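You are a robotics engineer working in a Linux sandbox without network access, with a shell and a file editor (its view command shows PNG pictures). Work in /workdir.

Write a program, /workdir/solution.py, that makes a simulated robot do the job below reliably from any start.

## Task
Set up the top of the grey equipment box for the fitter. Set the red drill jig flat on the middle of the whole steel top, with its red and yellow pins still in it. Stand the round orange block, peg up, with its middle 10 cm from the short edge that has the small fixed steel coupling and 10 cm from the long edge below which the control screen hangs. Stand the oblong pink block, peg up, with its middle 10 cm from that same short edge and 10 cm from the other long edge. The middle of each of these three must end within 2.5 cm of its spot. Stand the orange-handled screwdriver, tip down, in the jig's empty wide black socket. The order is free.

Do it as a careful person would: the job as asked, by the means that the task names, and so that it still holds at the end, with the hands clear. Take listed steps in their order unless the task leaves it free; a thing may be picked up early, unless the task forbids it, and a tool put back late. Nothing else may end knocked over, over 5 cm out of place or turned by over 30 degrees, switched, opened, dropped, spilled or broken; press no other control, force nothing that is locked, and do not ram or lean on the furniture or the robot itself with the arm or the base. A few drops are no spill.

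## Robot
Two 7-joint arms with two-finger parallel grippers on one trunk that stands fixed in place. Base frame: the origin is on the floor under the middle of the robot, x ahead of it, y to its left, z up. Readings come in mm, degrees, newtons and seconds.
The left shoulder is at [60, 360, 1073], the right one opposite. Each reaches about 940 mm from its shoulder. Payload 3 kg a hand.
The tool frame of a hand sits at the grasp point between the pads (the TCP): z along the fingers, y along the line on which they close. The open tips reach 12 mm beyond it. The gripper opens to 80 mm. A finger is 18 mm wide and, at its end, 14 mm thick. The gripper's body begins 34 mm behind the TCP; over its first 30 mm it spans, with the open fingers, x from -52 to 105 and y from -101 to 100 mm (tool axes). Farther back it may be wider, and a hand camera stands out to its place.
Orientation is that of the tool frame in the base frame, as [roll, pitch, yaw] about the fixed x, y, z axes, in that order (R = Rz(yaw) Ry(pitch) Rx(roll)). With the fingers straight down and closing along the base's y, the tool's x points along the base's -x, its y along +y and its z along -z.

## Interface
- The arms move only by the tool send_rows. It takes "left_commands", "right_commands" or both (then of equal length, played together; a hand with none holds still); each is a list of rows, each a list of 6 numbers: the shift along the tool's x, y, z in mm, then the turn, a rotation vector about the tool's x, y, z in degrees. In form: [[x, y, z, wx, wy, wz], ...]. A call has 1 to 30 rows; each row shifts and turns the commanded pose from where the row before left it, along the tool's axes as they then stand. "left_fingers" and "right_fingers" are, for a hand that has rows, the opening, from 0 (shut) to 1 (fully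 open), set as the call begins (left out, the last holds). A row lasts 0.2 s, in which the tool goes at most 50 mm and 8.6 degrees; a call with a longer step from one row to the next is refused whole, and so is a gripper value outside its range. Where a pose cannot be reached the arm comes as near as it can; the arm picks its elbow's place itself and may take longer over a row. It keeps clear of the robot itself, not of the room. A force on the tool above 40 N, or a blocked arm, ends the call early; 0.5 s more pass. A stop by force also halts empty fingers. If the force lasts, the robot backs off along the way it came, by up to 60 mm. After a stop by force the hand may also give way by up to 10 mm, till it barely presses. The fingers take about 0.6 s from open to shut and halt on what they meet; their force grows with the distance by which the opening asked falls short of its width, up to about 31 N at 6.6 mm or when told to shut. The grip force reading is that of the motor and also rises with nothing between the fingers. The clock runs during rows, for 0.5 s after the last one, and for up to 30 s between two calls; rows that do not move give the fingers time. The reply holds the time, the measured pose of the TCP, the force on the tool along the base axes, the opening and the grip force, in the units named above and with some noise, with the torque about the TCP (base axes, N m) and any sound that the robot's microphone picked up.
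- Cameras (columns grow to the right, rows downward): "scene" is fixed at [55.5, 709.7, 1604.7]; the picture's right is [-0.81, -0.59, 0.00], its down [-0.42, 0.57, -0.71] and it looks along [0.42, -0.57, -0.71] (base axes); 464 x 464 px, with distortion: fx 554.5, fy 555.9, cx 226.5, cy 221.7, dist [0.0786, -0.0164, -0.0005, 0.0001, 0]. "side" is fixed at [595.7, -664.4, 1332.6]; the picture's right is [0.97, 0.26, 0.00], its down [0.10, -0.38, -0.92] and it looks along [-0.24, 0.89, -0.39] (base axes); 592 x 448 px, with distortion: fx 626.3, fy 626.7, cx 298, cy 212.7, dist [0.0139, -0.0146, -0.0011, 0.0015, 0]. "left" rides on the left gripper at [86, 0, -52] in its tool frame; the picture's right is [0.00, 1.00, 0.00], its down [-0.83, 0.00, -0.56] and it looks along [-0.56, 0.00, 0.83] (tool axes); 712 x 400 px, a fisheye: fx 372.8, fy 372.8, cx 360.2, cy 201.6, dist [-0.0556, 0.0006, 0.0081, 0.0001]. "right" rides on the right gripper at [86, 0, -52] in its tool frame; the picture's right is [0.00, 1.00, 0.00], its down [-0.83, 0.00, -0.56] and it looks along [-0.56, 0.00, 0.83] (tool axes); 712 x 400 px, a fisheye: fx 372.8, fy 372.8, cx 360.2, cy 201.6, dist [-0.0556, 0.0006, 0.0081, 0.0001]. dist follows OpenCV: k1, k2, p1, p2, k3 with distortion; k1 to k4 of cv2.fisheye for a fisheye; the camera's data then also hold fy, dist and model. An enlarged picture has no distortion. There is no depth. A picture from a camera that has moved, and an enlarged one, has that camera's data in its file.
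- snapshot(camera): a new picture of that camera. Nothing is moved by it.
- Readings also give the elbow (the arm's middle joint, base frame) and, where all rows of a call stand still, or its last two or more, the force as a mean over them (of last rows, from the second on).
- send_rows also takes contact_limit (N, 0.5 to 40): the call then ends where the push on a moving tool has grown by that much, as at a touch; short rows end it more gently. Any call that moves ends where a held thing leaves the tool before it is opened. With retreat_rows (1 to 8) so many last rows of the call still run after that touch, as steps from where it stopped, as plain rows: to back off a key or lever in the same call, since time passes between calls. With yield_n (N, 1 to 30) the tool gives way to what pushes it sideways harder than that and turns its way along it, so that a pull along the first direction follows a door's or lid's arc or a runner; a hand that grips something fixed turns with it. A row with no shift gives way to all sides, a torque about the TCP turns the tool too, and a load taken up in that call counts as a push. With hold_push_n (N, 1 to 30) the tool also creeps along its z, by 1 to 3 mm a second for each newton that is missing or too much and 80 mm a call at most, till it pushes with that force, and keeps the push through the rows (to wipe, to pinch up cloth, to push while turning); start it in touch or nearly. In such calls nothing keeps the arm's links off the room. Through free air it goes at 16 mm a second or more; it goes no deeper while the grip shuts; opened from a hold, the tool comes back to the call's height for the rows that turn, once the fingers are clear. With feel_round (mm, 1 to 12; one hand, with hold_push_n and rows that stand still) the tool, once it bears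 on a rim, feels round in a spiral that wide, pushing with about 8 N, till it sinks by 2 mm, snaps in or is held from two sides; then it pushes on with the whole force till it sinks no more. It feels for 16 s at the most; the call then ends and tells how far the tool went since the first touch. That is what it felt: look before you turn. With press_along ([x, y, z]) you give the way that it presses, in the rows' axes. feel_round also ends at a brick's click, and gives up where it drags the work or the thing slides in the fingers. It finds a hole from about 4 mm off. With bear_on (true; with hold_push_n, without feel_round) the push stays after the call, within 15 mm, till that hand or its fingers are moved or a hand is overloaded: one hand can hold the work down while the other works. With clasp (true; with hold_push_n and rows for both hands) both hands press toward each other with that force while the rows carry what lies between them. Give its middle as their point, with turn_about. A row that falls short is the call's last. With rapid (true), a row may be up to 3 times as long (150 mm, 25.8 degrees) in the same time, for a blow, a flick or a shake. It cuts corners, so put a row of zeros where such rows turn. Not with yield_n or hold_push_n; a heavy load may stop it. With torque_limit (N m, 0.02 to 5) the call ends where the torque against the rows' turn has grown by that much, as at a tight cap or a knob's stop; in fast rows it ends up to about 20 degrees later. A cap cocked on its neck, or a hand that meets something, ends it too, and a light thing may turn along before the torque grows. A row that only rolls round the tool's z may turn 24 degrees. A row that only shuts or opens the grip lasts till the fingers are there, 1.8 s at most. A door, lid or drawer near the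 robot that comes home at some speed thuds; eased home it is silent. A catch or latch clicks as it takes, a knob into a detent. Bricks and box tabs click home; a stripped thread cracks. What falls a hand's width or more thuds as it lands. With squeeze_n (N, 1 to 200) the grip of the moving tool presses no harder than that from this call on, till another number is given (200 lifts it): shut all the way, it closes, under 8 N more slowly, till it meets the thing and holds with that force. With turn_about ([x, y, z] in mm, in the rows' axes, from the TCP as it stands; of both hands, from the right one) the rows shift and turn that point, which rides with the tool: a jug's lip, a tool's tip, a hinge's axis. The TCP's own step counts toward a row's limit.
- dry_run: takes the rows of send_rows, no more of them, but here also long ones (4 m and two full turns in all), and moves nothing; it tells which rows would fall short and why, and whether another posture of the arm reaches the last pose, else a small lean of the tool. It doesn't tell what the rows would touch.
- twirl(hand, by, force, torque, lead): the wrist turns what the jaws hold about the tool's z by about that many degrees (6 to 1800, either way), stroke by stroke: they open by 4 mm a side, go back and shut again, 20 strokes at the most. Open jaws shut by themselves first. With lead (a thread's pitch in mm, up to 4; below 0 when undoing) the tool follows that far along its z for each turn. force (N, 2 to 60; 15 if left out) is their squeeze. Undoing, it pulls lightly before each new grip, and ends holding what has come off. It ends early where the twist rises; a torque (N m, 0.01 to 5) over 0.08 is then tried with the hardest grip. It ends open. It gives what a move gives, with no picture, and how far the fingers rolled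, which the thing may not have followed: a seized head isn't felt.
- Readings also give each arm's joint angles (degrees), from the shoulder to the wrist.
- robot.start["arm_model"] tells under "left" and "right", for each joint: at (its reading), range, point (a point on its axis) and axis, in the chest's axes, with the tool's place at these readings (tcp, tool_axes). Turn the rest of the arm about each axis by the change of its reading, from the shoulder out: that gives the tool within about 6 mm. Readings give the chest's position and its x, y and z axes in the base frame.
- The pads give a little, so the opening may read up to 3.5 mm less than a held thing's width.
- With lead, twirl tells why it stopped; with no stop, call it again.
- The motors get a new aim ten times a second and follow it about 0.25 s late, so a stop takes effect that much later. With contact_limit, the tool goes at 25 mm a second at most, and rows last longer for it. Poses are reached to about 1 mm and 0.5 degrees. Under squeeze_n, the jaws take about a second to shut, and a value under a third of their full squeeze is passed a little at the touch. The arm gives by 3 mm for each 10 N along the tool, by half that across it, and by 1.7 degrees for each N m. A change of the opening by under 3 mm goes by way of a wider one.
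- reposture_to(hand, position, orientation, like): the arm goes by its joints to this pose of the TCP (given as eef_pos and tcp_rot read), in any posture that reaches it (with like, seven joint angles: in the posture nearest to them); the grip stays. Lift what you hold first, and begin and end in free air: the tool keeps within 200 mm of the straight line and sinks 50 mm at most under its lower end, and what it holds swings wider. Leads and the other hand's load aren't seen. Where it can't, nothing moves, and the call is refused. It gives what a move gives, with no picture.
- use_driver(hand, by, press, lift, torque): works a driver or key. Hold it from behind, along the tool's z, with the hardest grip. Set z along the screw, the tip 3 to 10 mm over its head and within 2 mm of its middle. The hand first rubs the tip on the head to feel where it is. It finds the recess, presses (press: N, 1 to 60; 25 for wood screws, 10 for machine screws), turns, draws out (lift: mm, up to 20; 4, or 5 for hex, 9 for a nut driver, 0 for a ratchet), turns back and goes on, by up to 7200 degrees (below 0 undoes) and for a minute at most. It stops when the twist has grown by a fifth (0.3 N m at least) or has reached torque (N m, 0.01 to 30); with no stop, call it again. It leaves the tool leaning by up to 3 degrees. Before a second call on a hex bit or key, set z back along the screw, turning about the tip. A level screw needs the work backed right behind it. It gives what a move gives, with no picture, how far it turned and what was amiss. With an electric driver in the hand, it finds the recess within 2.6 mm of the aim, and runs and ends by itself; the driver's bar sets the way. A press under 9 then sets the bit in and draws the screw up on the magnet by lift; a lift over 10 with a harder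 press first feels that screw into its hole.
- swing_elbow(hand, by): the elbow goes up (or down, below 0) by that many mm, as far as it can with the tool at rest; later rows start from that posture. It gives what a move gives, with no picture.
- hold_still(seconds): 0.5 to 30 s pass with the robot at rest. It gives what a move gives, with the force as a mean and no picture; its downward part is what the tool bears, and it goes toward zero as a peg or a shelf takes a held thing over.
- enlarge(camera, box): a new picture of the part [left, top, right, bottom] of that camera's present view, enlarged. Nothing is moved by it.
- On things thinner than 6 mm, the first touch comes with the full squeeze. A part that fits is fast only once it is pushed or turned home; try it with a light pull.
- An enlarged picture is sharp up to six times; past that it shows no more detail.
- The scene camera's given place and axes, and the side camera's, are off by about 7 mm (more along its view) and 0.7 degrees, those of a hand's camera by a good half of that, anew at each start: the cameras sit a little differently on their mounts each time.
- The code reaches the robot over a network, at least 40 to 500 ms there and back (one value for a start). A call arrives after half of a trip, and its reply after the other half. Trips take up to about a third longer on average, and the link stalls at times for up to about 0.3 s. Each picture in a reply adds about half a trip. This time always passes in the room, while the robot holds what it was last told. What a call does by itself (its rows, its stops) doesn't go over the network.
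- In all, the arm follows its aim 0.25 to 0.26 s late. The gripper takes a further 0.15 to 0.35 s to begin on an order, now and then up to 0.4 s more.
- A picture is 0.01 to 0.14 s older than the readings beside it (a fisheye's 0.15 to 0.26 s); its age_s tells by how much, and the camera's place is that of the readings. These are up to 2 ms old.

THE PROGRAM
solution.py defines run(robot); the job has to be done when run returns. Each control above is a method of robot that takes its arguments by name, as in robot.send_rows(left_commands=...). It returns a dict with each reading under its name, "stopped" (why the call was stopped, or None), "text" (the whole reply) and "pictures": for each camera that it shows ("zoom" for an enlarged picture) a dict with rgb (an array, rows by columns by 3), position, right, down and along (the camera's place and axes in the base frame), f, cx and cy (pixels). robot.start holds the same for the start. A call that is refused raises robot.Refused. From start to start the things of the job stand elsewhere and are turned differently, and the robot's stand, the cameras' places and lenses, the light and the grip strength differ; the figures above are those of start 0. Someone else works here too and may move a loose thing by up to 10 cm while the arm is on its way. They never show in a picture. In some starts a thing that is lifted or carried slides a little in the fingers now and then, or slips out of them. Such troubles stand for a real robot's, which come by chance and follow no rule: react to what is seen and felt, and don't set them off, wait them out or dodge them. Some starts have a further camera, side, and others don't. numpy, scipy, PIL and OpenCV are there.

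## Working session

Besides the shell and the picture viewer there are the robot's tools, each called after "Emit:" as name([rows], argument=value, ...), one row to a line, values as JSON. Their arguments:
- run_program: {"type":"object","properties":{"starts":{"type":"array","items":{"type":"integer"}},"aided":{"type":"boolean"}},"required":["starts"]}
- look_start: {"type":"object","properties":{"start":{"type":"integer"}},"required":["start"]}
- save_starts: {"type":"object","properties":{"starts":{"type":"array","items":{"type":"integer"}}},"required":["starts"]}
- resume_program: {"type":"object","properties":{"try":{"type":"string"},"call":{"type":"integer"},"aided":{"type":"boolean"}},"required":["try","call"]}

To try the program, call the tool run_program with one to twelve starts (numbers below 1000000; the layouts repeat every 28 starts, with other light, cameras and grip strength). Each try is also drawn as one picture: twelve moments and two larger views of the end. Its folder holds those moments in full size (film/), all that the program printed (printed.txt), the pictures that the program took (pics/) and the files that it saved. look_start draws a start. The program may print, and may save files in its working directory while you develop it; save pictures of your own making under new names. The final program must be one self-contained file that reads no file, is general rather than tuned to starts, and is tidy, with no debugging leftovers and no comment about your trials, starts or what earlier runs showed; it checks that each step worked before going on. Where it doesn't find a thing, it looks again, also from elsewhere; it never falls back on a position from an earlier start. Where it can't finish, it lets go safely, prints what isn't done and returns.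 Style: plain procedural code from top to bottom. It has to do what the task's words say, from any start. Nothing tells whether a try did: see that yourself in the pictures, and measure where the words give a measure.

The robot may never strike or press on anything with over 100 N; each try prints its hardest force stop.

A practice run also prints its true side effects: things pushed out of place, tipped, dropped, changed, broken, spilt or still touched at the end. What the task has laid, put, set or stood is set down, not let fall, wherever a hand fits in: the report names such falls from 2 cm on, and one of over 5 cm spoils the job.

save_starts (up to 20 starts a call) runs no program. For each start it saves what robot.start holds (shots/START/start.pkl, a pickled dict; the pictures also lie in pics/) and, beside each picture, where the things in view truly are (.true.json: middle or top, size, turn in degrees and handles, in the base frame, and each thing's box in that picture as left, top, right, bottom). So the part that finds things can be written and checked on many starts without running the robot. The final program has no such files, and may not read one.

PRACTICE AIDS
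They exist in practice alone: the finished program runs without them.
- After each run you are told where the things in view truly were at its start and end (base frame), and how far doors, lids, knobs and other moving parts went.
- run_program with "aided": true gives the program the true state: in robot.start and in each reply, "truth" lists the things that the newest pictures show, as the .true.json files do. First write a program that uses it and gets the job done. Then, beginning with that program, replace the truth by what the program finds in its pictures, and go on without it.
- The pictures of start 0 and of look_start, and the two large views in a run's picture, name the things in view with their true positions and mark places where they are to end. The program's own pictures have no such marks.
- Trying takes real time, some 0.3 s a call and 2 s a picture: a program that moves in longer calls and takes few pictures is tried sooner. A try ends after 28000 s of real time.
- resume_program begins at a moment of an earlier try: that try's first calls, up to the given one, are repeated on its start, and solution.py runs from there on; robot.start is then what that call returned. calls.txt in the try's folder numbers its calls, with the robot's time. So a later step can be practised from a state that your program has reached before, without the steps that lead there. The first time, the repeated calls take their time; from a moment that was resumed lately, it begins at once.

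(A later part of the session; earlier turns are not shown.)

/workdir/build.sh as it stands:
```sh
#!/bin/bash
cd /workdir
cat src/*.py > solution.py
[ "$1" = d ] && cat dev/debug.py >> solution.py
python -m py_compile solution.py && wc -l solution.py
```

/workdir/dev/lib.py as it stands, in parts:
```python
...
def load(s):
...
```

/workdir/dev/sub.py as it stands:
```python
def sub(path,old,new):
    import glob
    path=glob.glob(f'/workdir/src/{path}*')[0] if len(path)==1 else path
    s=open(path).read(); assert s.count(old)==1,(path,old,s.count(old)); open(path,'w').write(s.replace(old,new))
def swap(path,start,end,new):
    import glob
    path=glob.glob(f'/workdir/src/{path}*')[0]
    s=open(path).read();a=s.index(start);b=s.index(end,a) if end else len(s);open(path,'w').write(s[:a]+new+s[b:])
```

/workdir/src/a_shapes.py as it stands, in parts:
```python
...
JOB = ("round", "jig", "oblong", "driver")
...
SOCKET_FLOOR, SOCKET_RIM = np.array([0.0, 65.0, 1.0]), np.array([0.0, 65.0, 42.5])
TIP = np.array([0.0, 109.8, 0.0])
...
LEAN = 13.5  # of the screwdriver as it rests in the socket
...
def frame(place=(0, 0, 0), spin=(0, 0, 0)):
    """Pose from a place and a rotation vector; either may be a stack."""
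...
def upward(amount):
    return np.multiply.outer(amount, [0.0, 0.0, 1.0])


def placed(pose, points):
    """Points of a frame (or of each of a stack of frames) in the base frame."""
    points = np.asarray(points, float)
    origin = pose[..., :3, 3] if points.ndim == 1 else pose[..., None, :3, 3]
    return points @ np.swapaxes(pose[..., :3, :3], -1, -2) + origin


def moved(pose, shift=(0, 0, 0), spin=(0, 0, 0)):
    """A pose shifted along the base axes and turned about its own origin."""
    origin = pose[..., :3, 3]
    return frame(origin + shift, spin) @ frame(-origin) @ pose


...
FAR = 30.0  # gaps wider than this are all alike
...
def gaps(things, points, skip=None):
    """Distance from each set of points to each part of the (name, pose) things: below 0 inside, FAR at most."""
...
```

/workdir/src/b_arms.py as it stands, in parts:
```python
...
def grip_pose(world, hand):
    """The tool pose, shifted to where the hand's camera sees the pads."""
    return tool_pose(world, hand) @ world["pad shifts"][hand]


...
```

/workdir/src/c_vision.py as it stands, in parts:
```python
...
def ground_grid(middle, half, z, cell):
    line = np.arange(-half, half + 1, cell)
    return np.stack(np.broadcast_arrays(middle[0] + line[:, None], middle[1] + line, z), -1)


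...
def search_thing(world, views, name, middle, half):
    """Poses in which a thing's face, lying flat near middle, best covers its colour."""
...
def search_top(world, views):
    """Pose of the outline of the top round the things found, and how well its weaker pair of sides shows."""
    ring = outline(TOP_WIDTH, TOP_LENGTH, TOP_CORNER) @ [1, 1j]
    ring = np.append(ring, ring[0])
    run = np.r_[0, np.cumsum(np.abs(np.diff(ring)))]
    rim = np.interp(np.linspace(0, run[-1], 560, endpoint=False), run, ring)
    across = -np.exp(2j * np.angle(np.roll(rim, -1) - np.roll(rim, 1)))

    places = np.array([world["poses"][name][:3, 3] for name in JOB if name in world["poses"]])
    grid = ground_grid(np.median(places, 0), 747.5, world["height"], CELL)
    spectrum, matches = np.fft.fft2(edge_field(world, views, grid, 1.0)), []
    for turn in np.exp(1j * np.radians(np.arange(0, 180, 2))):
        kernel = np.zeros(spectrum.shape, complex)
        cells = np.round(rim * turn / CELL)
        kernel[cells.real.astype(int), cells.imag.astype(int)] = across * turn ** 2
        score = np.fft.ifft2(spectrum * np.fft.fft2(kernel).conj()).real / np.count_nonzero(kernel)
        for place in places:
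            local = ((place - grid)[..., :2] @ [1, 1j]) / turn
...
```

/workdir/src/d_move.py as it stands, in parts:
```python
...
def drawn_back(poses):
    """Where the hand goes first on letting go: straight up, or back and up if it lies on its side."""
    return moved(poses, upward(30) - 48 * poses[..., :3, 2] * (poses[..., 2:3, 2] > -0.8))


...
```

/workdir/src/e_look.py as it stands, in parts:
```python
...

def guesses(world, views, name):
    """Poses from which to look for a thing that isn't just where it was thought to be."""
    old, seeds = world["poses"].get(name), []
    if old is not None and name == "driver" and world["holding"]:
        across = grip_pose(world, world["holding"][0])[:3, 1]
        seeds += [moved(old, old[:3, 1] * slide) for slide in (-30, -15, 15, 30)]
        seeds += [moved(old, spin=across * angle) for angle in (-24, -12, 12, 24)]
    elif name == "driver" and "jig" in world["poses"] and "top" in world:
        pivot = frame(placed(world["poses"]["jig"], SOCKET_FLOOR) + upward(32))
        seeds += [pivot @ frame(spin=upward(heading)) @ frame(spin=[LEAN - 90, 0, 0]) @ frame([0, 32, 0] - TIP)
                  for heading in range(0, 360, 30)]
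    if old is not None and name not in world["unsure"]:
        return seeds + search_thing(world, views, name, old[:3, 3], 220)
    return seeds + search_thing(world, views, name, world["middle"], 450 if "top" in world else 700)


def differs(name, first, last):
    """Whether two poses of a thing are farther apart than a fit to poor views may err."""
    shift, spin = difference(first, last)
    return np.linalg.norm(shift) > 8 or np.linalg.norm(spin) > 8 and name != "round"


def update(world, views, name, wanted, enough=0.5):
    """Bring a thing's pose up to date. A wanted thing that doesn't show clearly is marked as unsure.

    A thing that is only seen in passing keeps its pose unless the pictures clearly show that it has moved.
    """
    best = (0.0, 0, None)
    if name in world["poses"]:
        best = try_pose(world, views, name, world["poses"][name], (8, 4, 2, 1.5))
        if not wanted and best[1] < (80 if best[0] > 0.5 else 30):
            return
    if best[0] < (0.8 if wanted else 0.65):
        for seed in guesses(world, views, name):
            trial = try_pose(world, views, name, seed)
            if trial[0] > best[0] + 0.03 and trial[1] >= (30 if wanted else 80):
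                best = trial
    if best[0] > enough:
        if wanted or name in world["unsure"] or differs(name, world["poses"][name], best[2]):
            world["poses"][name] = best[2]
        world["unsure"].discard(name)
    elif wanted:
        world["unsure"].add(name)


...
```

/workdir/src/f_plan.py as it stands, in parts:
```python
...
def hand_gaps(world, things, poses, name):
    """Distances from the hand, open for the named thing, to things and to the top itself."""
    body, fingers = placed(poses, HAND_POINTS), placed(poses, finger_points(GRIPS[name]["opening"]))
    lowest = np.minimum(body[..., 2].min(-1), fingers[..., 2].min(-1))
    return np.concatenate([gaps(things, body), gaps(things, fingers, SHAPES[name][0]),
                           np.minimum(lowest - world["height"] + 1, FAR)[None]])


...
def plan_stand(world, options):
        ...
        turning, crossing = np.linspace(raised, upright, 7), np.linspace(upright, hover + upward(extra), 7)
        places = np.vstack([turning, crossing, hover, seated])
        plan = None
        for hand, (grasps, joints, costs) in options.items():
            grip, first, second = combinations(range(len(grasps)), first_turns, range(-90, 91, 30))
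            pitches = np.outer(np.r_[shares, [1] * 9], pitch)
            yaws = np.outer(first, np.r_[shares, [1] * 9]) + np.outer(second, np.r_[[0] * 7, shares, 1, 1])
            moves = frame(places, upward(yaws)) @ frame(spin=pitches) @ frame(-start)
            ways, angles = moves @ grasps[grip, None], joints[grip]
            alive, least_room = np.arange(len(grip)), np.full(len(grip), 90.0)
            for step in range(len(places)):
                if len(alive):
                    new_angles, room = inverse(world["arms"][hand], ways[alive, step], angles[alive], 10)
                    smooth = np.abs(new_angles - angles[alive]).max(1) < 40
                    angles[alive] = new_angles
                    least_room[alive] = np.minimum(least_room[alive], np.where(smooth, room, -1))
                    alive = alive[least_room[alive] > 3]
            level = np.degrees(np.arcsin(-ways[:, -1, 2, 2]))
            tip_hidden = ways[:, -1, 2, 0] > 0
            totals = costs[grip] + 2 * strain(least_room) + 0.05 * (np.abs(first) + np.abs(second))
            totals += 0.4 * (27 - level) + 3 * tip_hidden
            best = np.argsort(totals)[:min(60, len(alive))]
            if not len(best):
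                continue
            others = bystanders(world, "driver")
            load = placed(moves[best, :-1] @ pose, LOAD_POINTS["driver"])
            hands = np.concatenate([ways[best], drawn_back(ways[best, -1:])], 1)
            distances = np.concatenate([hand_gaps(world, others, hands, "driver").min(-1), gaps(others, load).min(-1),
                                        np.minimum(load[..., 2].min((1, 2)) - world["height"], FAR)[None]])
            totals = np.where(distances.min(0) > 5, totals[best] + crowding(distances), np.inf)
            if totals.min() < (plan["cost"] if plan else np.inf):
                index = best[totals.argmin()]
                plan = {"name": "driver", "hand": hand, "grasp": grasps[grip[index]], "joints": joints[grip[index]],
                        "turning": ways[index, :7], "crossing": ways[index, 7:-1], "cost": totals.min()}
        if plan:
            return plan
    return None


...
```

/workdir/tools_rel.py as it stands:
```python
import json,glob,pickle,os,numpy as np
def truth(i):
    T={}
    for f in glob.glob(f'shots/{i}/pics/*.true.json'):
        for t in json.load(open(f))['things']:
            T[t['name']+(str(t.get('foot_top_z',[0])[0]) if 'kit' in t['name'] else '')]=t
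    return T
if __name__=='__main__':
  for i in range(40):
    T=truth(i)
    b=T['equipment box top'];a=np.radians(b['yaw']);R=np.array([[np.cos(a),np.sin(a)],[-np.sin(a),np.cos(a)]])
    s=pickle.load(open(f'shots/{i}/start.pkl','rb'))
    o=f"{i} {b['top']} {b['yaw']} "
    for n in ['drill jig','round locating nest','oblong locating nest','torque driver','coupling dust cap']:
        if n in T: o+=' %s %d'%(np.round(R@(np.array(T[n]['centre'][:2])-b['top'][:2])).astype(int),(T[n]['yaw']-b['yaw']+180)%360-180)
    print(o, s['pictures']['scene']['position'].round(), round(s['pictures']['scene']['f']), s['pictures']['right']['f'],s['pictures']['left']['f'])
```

```bash
cd /workdir && cp -r src src_bak4 && cat > /tmp/p.py <<'EOF'
exec(open('dev/sub.py').read())
swap('e','def guesses','def differs','''def guesses(world, views, name):
    """Poses from which to look for a thing that isn't just where it was thought to be."""
    old, seeds = world["poses"].get(name), []
    if name == "driver" and world["holding"]:
        across = grip_pose(world, world["holding"][0])[:3, 1]
        return [*(moved(old, old[:3, 1] * slide) for slide in (-30, -15, 15, 30)),
                *(moved(old, spin=across * angle) for angle in (-24, -12, 12, 24))]
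    if name == "driver" and "jig" in world["poses"] and "top" in world:
        pivot = frame(placed(world["poses"]["jig"], SOCKET_FLOOR) + upward(32))
        seeds += [pivot @ frame(spin=upward(heading)) @ frame(spin=[LEAN - 90, 0, 0]) @ frame([0, 32, 0] - TIP)
                  for heading in range(0, 360, 30)]
    known = old is not None and name not in world["unsure"]
    if known:
        seeds += search_thing(world, views, name, old[:3, 3], 220)
    if not known or "top" not in world:
        seeds += search_thing(world, views, name, world["middle"], 450 if "top" in world else 700)
    return seeds


''')
sub('e','''            if trial[0] > best[0] + 0.03 and trial[1] >= (30 if wanted else 80):
''','''            if trial[0] > best[0] + 0.03 and trial[1] >= max(30 if wanted else 80, 0.5 * best[0] * best[1]):
''')
sub('c','''for name in JOB if name in world["poses"]])
    grid = ground_grid(np.median''','''for name in JOB if name not in world["unsure"]])
    grid = ground_grid(np.median''')
sub('f','''            ways, angles = moves @ grasps[grip, None], joints[grip]
            alive, least_room = np.arange(len(grip)), np.full(len(grip), 90.0)
            for step in range(len(places)):
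''','''            ways, angles = moves @ grasps[grip, None], joints[grip]
            ways = np.concatenate([ways, drawn_back(ways[:, -1:])], 1)
            alive, least_room = np.arange(len(grip)), np.full(len(grip), 90.0)
            for step in range(ways.shape[1]):
''')
sub('f','''            hands = np.concatenate([ways[best], drawn_back(ways[best, -1:])], 1)
            distances = np.concatenate([hand_gaps(world, others, hands, "driver").min(-1), gaps(others, load).min(-1),
                                        np.minimum(load[..., 2].min((1, 2)) - world["height"], FAR)[None]])
''','''            distances = np.vstack([hand_gaps(world, others, ways[best], "driver").min(-1), gaps(others, load).min(-1),
                                   np.minimum(load[..., 2].min((1, 2)) - world["height"], FAR)])
''')
sub('f','ways[index, 7:-1]','ways[index, 7:-2]')
EOF
python /tmp/p.py && ./build.sh && cat dev/t2all.sh dev/t2.py dev/t3.py dev/t10.py | head -150
```

```text
1412 solution.py
#!/bin/bash
export OMP_NUM_THREADS=1 OPENBLAS_NUM_THREADS=1; cd /workdir
python dev/t2.py $(seq 0 13) > /tmp/t2a.txt &  python dev/t2.py $(seq 14 27) > /tmp/t2b.txt; wait; cat /tmp/t2a.txt /tmp/t2b.txt > /tmp/t2.txt
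exec(open('dev/lib.py').read())
def setup(s):
    st=pickle.load(open(f'/workdir/shots/{s}/start.pkl','rb'));W=blank(st)
    W['poses'],W['top']=true_poses(truth(s).values());W['poses']['coupling']=W['top']@frame(COUPLING);W['middle']=W['top'][:3,3]
    return W
def describe(W,p):
    g=p['grasp'];tilt=np.degrees(np.arcsin(-g[2,0]));hd=azimuth(g[:3,1])-90
    o=f"{p['name']}:{p['hand'][0]} h{(hd+180)%360-180:.0f} t{tilt:.0f} z{g[2,3]-866:.0f} c{p['cost']:.0f}"
    if 'way' in p:
        w=p['way'];o+=f" lift{w[0][2,3]-g[2,3]:.0f} turn{difference(g,w[-1])[1][2]:.0f} len{np.linalg.norm(np.diff(w[:,:3,3],axis=0),axis=1).sum():.0f}"
    else:
        e=p['crossing'][-1];o+=f" az{azimuth(e[:3,2]):.0f} lev{np.degrees(np.arcsin(-e[2,2])):.0f} cam{'UP' if e[2,0]>0 else 'DN'}"
    return o
def simulate(W):
    o=[]
    for k in range(10):
        jobs=[n for n in JOB if not in_place(W,n)]
        if not jobs:break
        t0=time.time();p=next_plan(W,jobs)
        if not p:o.append('FAIL '+str(jobs));break
        o.append(describe(W,p)+f' {time.time()-t0:.0f}s');n=p['name']
        if 'way' in p:
            m=frame([0,0,p['grasp'][2,3]-p['way'][0][2,3]])@p['way'][-1]@np.linalg.inv(p['grasp'])
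            for r in riders(W,n):W['poses'][r]=m@W['poses'][r]
            if not in_place(W,n):o[-1]+=' ->'+str(placed(np.linalg.inv(W['top']),W['poses'][n][:3,3])[:2].round())
        else:W['poses'][n]=frame([0,0,-59.5])@p['crossing'][-1]@np.linalg.inv(p['grasp'])@W['poses'][n]
    return o
if __name__=='__main__':
  print(len(HAND_POINTS),len(finger_points(40)),{n:len(p) for n,p in LOAD_POINTS.items()})
  for s in map(int,sys.argv[1:]):
    W=setup(s);print(s,W['middle'][:2].round(),' | '.join(simulate(W)),flush=True)
exec(open('dev/lib.py').read())
def loadlook(run,n):
    d=glob.glob(f'/workdir/runs/{run}*')[0]
    W,V,T=pickle.load(open(f'{d}/look{n:02d}.pkl','rb'))
    return W,[dict(v,image=v['image'].astype(np.float32),blocked=v['blocked'].astype(np.float32)) for v in V],T
if __name__=='__main__':
  for n in map(int,sys.argv[2:]):
    W,V,T=loadlook(sys.argv[1],n);t0=time.time()
    W['unsure'].discard('driver')
    sc=[]
    for s in guesses(W,V,'driver'):
        r=try_pose(W,V,'driver',s);sc.append(f'{r[0]:.2f}')
    update(W,V,'driver',True)
    print(n,[v['camera'] for v in V],sc,W['unsure'],tip_in_jig(W),placed(W['poses']['driver'],[0,25.2,0])-T['driver']['centre'] if T else '',f'{time.time()-t0:.1f}s')
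# displaced old pose: is the thing found again?
exec(open('dev/lib.py').read())
from multiprocessing import Pool
names=sys.argv[1].split(',')
def one(f):
    W0,V,T=pickle.load(open(f,'rb'));out=[]
    if 'top' not in W0 or not T:return out
    V=[dict(v,image=v['image'].astype(np.float32),blocked=v['blocked'].astype(np.float32)) for v in V]
    rng=np.random.default_rng(int(f[-6:-4]))
    for n in names:
        if W0['holding'] and n in W0['holding'][1] or n=='driver' and T[n]['tilt']>10:continue
        true=frame([*T[n]['centre'][:2],W0['height']],[0,0,T[n]['yaw']])
        if n=='driver':true=true@frame([0,-25.2,13])
        W=dict(W0,poses=dict(W0['poses']),unsure=set())
        r=try_pose(W,V,n,true,(4,2))
        if r[1]<80:continue
        a=rng.uniform(0,6.3);W['poses'][n]=moved(true,np.array([np.cos(a),np.sin(a),0])*rng.uniform(30,100),[0,0,rng.uniform(-20,20)])
        update(W,V,n,True)
        e=np.linalg.norm((W['poses'][n]-true)[:2,3])
        out.append((f[5:-4],n,'lost' if n in W['unsure'] else 'ok' if e<8 else 'WRONG',round(r[0],2),r[1],round(e)))
    return out
if __name__=='__main__':
    fs=sum((sorted(glob.glob(d+'/look*.pkl'))[9::int(sys.argv[2])] for d in sorted(sum((glob.glob(f'runs/{a}_*') for a in sys.argv[3:]),[]))),[])
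    R=sum(Pool(2).map(one,fs,1),[])
    import collections
    print(sorted(collections.Counter((r[1],r[2]) for r in R).items()))
    print(' '.join(f'{r[0][4:].replace("start","").replace("/look",":")} {r[1][:3]} {r[2]} {r[3]}/{r[4]} e{r[5]};' for r in R if r[2]!='ok'))
```

```bash
cd /workdir && export OMP_NUM_THREADS=1 OPENBLAS_NUM_THREADS=1 && cp /tmp/t2.txt /tmp/t2_old.txt 2>/dev/null; time dev/t2all.sh; grep -c FAIL /tmp/t2.txt; grep -o "^[0-9]* \[\|driver:. h[^|]*az[^|]*" /tmp/t2.txt | paste - - | cut -c1-90; echo; grep -o "^[0-9]* \[\|driver:. h[^|]*az[^|]*" /tmp/t2_old.txt | paste - - | cut -c1-90
```

```text
0
0 [	driver:l h-90 t27 z18 c17 az90 lev27 camUP 4s
1 [	driver:l h-90 t-27 z18 c37 az-130 lev27 camDN 4s
2 [	driver:l h-90 t-20 z18 c20 az-130 lev20 camDN 5s
3 [	driver:l h-90 t-27 z18 c20 az-130 lev27 camDN 5s
4 [	driver:l h-90 t-27 z18 c37 az-130 lev27 camDN 5s
5 [	driver:l h-90 t-20 z18 c19 az-90 lev20 camDN 5s
6 [	driver:l h-90 t-27 z18 c34 az-130 lev27 camDN 4s
7 [	driver:r h90 t20 z18 c24 az-10 lev20 camUP 5s
8 [	driver:l h-90 t-20 z18 c22 az-90 lev20 camDN 5s
9 [	driver:l h-90 t-20 z18 c20 az-90 lev20 camDN 5s
10 [	driver:r h90 t27 z18 c19 az-50 lev27 camUP 5s
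11 [	driver:r h90 t20 z18 c24 az-10 lev20 camUP 5s
12 [	driver:r h90 t27 z18 c25 az-10 lev27 camUP 4s
13 [	driver:r h90 t27 z18 c21 az-10 lev27 camUP 5s
14 [	driver:r h90 t27 z18 c21 az-10 lev27 camUP 5s
15 [	driver:r h90 t27 z18 c21 az-10 lev27 camUP 4s
16 [	driver:l h-90 t-20 z18 c21 az-90 lev20 camDN 4s
17 [	driver:l h-90 t-20 z18 c18 az-90 lev20 camDN 4s
18 [	driver:l h-90 t-20 z18 c18 az-90 lev20 camDN 4s
19 [	driver:l h-90 t-20 z18 c21 az-90 lev20 camDN 4s
20 [	driver:l h-90 t-20 z18 c18 az-90 lev20 camDN 5s
21 [	driver:l h-90 t-20 z18 c18 az-90 lev20 camDN 5s
22 [	driver:l h-90 t-27 z18 c20 az-130 lev27 camDN 6s
23 [	driver:l h-90 t-20 z18 c18 az-90 lev20 camDN 4s
24 [	driver:l h-90 t-27 z18 c34 az-130 lev27 camDN 4s
25 [	driver:l h-90 t-27 z18 c23 az-130 lev27 camDN 5s
26 [	driver:l h-90 t-20 z18 c20 az-130 lev20 camDN 3s
27 [	driver:l h-90 t-27 z18 c31 az-130 lev27 camDN 3s

0 [	driver:l h-90 t27 z18 c17 az90 lev27 camUP 3s
1 [	driver:l h-90 t-27 z18 c37 az-130 lev27 camDN 3s
2 [	driver:l h-90 t-20 z18 c20 az-130 lev20 camDN 3s
3 [	driver:l h-90 t-27 z18 c20 az-130 lev27 camDN 4s
4 [	driver:l h-90 t-27 z18 c37 az-130 lev27 camDN 3s
5 [	driver:l h-90 t-20 z18 c19 az-90 lev20 camDN 4s
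6 [	driver:l h-90 t-27 z18 c34 az-130 lev27 camDN 3s
7 [	driver:r h90 t20 z18 c24 az-10 lev20 camUP 4s
8 [	driver:l h-90 t-20 z18 c22 az-90 lev20 camDN 4s
9 [	driver:l h-90 t-20 z18 c20 az-90 lev20 camDN 4s
10 [	driver:r h90 t27 z18 c19 az-50 lev27 camUP 5s
11 [	driver:r h90 t20 z18 c24 az-10 lev20 camUP 3s
12 [	driver:r h90 t27 z18 c25 az-10 lev27 camUP 3s
13 [	driver:r h90 t27 z18 c21 az-10 lev27 camUP 3s
14 [	driver:r h90 t27 z18 c21 az-10 lev27 camUP 4s
15 [	driver:r h90 t27 z18 c21 az-10 lev27 camUP 3s
16 [	driver:l h-90 t-20 z18 c21 az-90 lev20 camDN 4s
17 [	driver:l h-90 t-20 z18 c18 az-90 lev20 camDN 4s
18 [	driver:l h-90 t-20 z18 c18 az-90 lev20 camDN 5s
19 [	driver:l h-90 t-20 z18 c21 az-90 lev20 camDN 3s
20 [	driver:l h-90 t-20 z18 c18 az-90 lev20 camDN 4s
21 [	driver:l h-90 t-20 z18 c18 az-90 lev20 camDN 5s
22 [	driver:l h-90 t-27 z18 c20 az-130 lev27 camDN 4s
23 [	driver:l h-90 t-20 z18 c18 az-90 lev20 camDN 3s
24 [	driver:l h-90 t-27 z18 c34 az-130 lev27 camDN 3s
25 [	driver:r h90 t20 z18 c23 az-60 lev20 camUP 2s
26 [	driver:l h-90 t-20 z18 c20 az-130 lev20 camDN 2s
27 [	driver:l h-90 t-27 z18 c31 az-130 lev27 camDN 3s
real	1m49.203s
user	3m3.975s
sys	0m8.259s
```

```bash
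cd /workdir && export OMP_NUM_THREADS=1 OPENBLAS_NUM_THREADS=1 && (python dev/t5.py 017 > /tmp/t5a.txt 2>&1 & python dev/t5.py 016 > /tmp/t5b.txt 2>&1; wait); cut -c1-170 /tmp/t5a.txt /tmp/t5b.txt; python dev/t3.py 017_start195 22 23 24
```

```text
017_start142 True h865.9 round 0.8 jig 0.7 oblong 0.3 driver 0.8 top 1.0/0.0 goals 1.0 1.0 1.0 | scene 0.93 | right 0.99 | left 0.97 | side 0.96 38s
017_start179 True h868.4 round 2.0 jig 1.5 oblong 0.7 driver 1.4 top 2.6/0.0 goals 2.6 2.6 2.6 | scene 0.98 | right 0.89 | left 0.97 33s
017_start184 True h867.0 round 0.3 jig 0.7 oblong 1.6 driver 0.3 top 2.1/0.0 goals 2.1 2.1 2.1 | scene 0.96 | right 0.93 | left 0.98 | side 0.96 34s
017_start187 True h865.7 round 2.3 jig 1.1 oblong 0.8 driver 1.1 top 1.9/0.0 goals 1.9 1.9 1.9 | scene 0.97 | right 0.98 | left 0.98 25s
017_start188 True h866.5 round 1.4 jig 1.5 oblong 1.1 driver 1.1 top 2.0/0.0 goals 2.0 2.0 2.0 | scene 0.97 | right 0.97 | left 0.97 30s
017_start189 True h866.1 round 1.3 jig 1.7 oblong 2.1 driver 1.7 top 3.8/0.0 goals 3.8 3.8 3.8 | scene 1.00 | right 0.86 | left 0.96 | side 0.95 35s
017_start193 True h865.6 round 1.5 jig 1.2 oblong 1.5 driver 1.4 top 2.0/0.0 goals 2.0 2.0 2.0 | scene 1.00 | right 0.93 | left 0.98 | side 0.98 33s
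017_start195 True h867.3 round 1.1 jig 0.7 oblong 1.3 driver 0.8 top 3.8/0.0 goals 3.8 3.8 3.8 | scene 0.99 | right 0.95 | left 0.98 32s
016_start141 True h866.4 round 0.7 jig 0.9 oblong 1.3 driver 0.6 top 2.3/0.0 goals 2.3 2.3 2.3 | scene 0.99 | right 0.96 | left 0.99 37s
016_start142 True h865.9 round 0.8 jig 0.7 oblong 0.4 driver 0.9 top 1.0/0.0 goals 1.0 1.0 1.0 | scene 0.93 | right 0.99 | left 0.97 | side 0.96 32s
016_start143 True h866.5 round 1.1 jig 0.6 oblong 0.1 driver 0.4 top 0.2/0.0 goals 0.2 0.2 0.2 | scene 0.99 | right 0.99 | left 0.86 32s
016_start145 True h866.5 round 1.8 jig 1.2 oblong 1.7 driver 1.0 top 1.9/0.0 goals 1.9 1.9 1.9 | scene 0.93 | right 0.96 | left 0.98 | side 0.84 30s
016_start147 True h867.3 round 1.3 jig 0.9 oblong 0.5 driver 0.9 top 2.3/0.0 goals 2.3 2.3 2.3 | scene 0.83 | right 0.98 | left 0.98 | side 0.97 35s
016_start150 True h866.4 round 1.2 jig 1.4 oblong 1.7 driver 1.1 top 1.7/0.0 goals 1.7 1.7 1.7 | scene 0.98 | right 0.82 | left 0.99 | side 0.95 35s
016_start155 True h867.7 round 1.0 jig 1.0 oblong 1.6 driver 1.2 top 1.1/0.0 goals 1.1 1.1 1.1 | scene 0.88 | right 0.98 | left 0.98 31s
016_start164 True h866.1 round 1.2 jig 1.2 oblong 1.3 driver 0.8 top 1.5/0.0 goals 1.5 1.5 1.5 | scene 0.95 | right 0.95 | left 0.99 | side 0.99 33s
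22 ['scene', 'right', 'left'] ['0.23', '0.73', '0.73', '0.44', '0.75', '0.74', '0.73', '0.74'] set() (array([-1.07, -5.36, 58.04]), np.float64(0.5585638791242848)) [-0.61 -1.76  3.71] 1.9s
23 ['scene', 'right', 'left'] ['0.22', '0.76', '0.74', '0.75', '0.71', '0.71', '0.75', '0.74'] set() (array([-1.01, -3.72,  9.6 ]), np.float64(0.3716399265410827)) [-1.4  -2.39  4.27] 2.0s
24 ['scene', 'right', 'left'] ['0.71', '0.77', '0.78', '0.78', '0.10', '0.60', '0.77', '0.00'] set() (array([-28.17, 102.22,  21.99]), np.float64(107.53458419333096)) [ 17.6  167.39 -93.42] 0.3s
```

```bash
cd /workdir && export OMP_NUM_THREADS=1 OPENBLAS_NUM_THREADS=1 && time timeout 570 python dev/t10.py round,oblong,jig,driver 5 016 017
```

```text
[(('driver', 'ok'), 19), (('jig', 'lost'), 5), (('jig', 'ok'), 34), (('oblong', 'ok'), 5), (('round', 'ok'), 20)]
142:30 jig lost 0.95/236 e60; 143:20 jig lost 0.81/135 e62; 193:20 jig lost 0.92/362 e62; 195:20 jig lost 0.93/126 e62; 195:30 jig lost 0.73/123 e60;
real	0m30.335s
user	0m54.619s
sys	0m3.389s
```

```bash
cd /workdir && export OMP_NUM_THREADS=1 OPENBLAS_NUM_THREADS=1 && head -12 dev/lib.py; cp solution.py /tmp/new_solution.py; mv src src_new; cp -r src_bak4 src; ./build.sh; timeout 500 python dev/t10.py round,oblong,jig,driver 5 016 017; rm -r src; mv src_new src; ./build.sh; cmp solution.py /tmp/new_solution.py
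```

```text
import pickle,sys,time,glob,os
for f in sorted(glob.glob('/workdir/src/*.py')): exec(compile(open(f).read(),f,'exec'))
np.set_printoptions(precision=2,suppress=True,linewidth=170)
sys.path.insert(0,'/workdir')
from tools_rel import truth
NM={'drill jig':'jig','round locating nest':'round','oblong locating nest':'oblong','torque driver':'driver','sealed kit pack':'packs'}
def true_poses(T):
    P={}
    for t in T:
        if t['name'] in NM:
            n=NM[t['name']];P[n]=frame([*t['centre'][:2],866.],[0,0,t['yaw']])
            if n=='driver':P[n]=P[n]@frame([0,-25.2,13])
1409 solution.py
[(('driver', 'ok'), 19), (('jig', 'lost'), 5), (('jig', 'ok'), 34), (('oblong', 'ok'), 5), (('round', 'ok'), 20)]
142:30 jig lost 0.95/236 e60; 143:20 jig lost 0.81/135 e62; 193:20 jig lost 0.92/362 e62; 195:20 jig lost 0.93/126 e62; 195:30 jig lost 0.73/123 e60;
1412 solution.py
```

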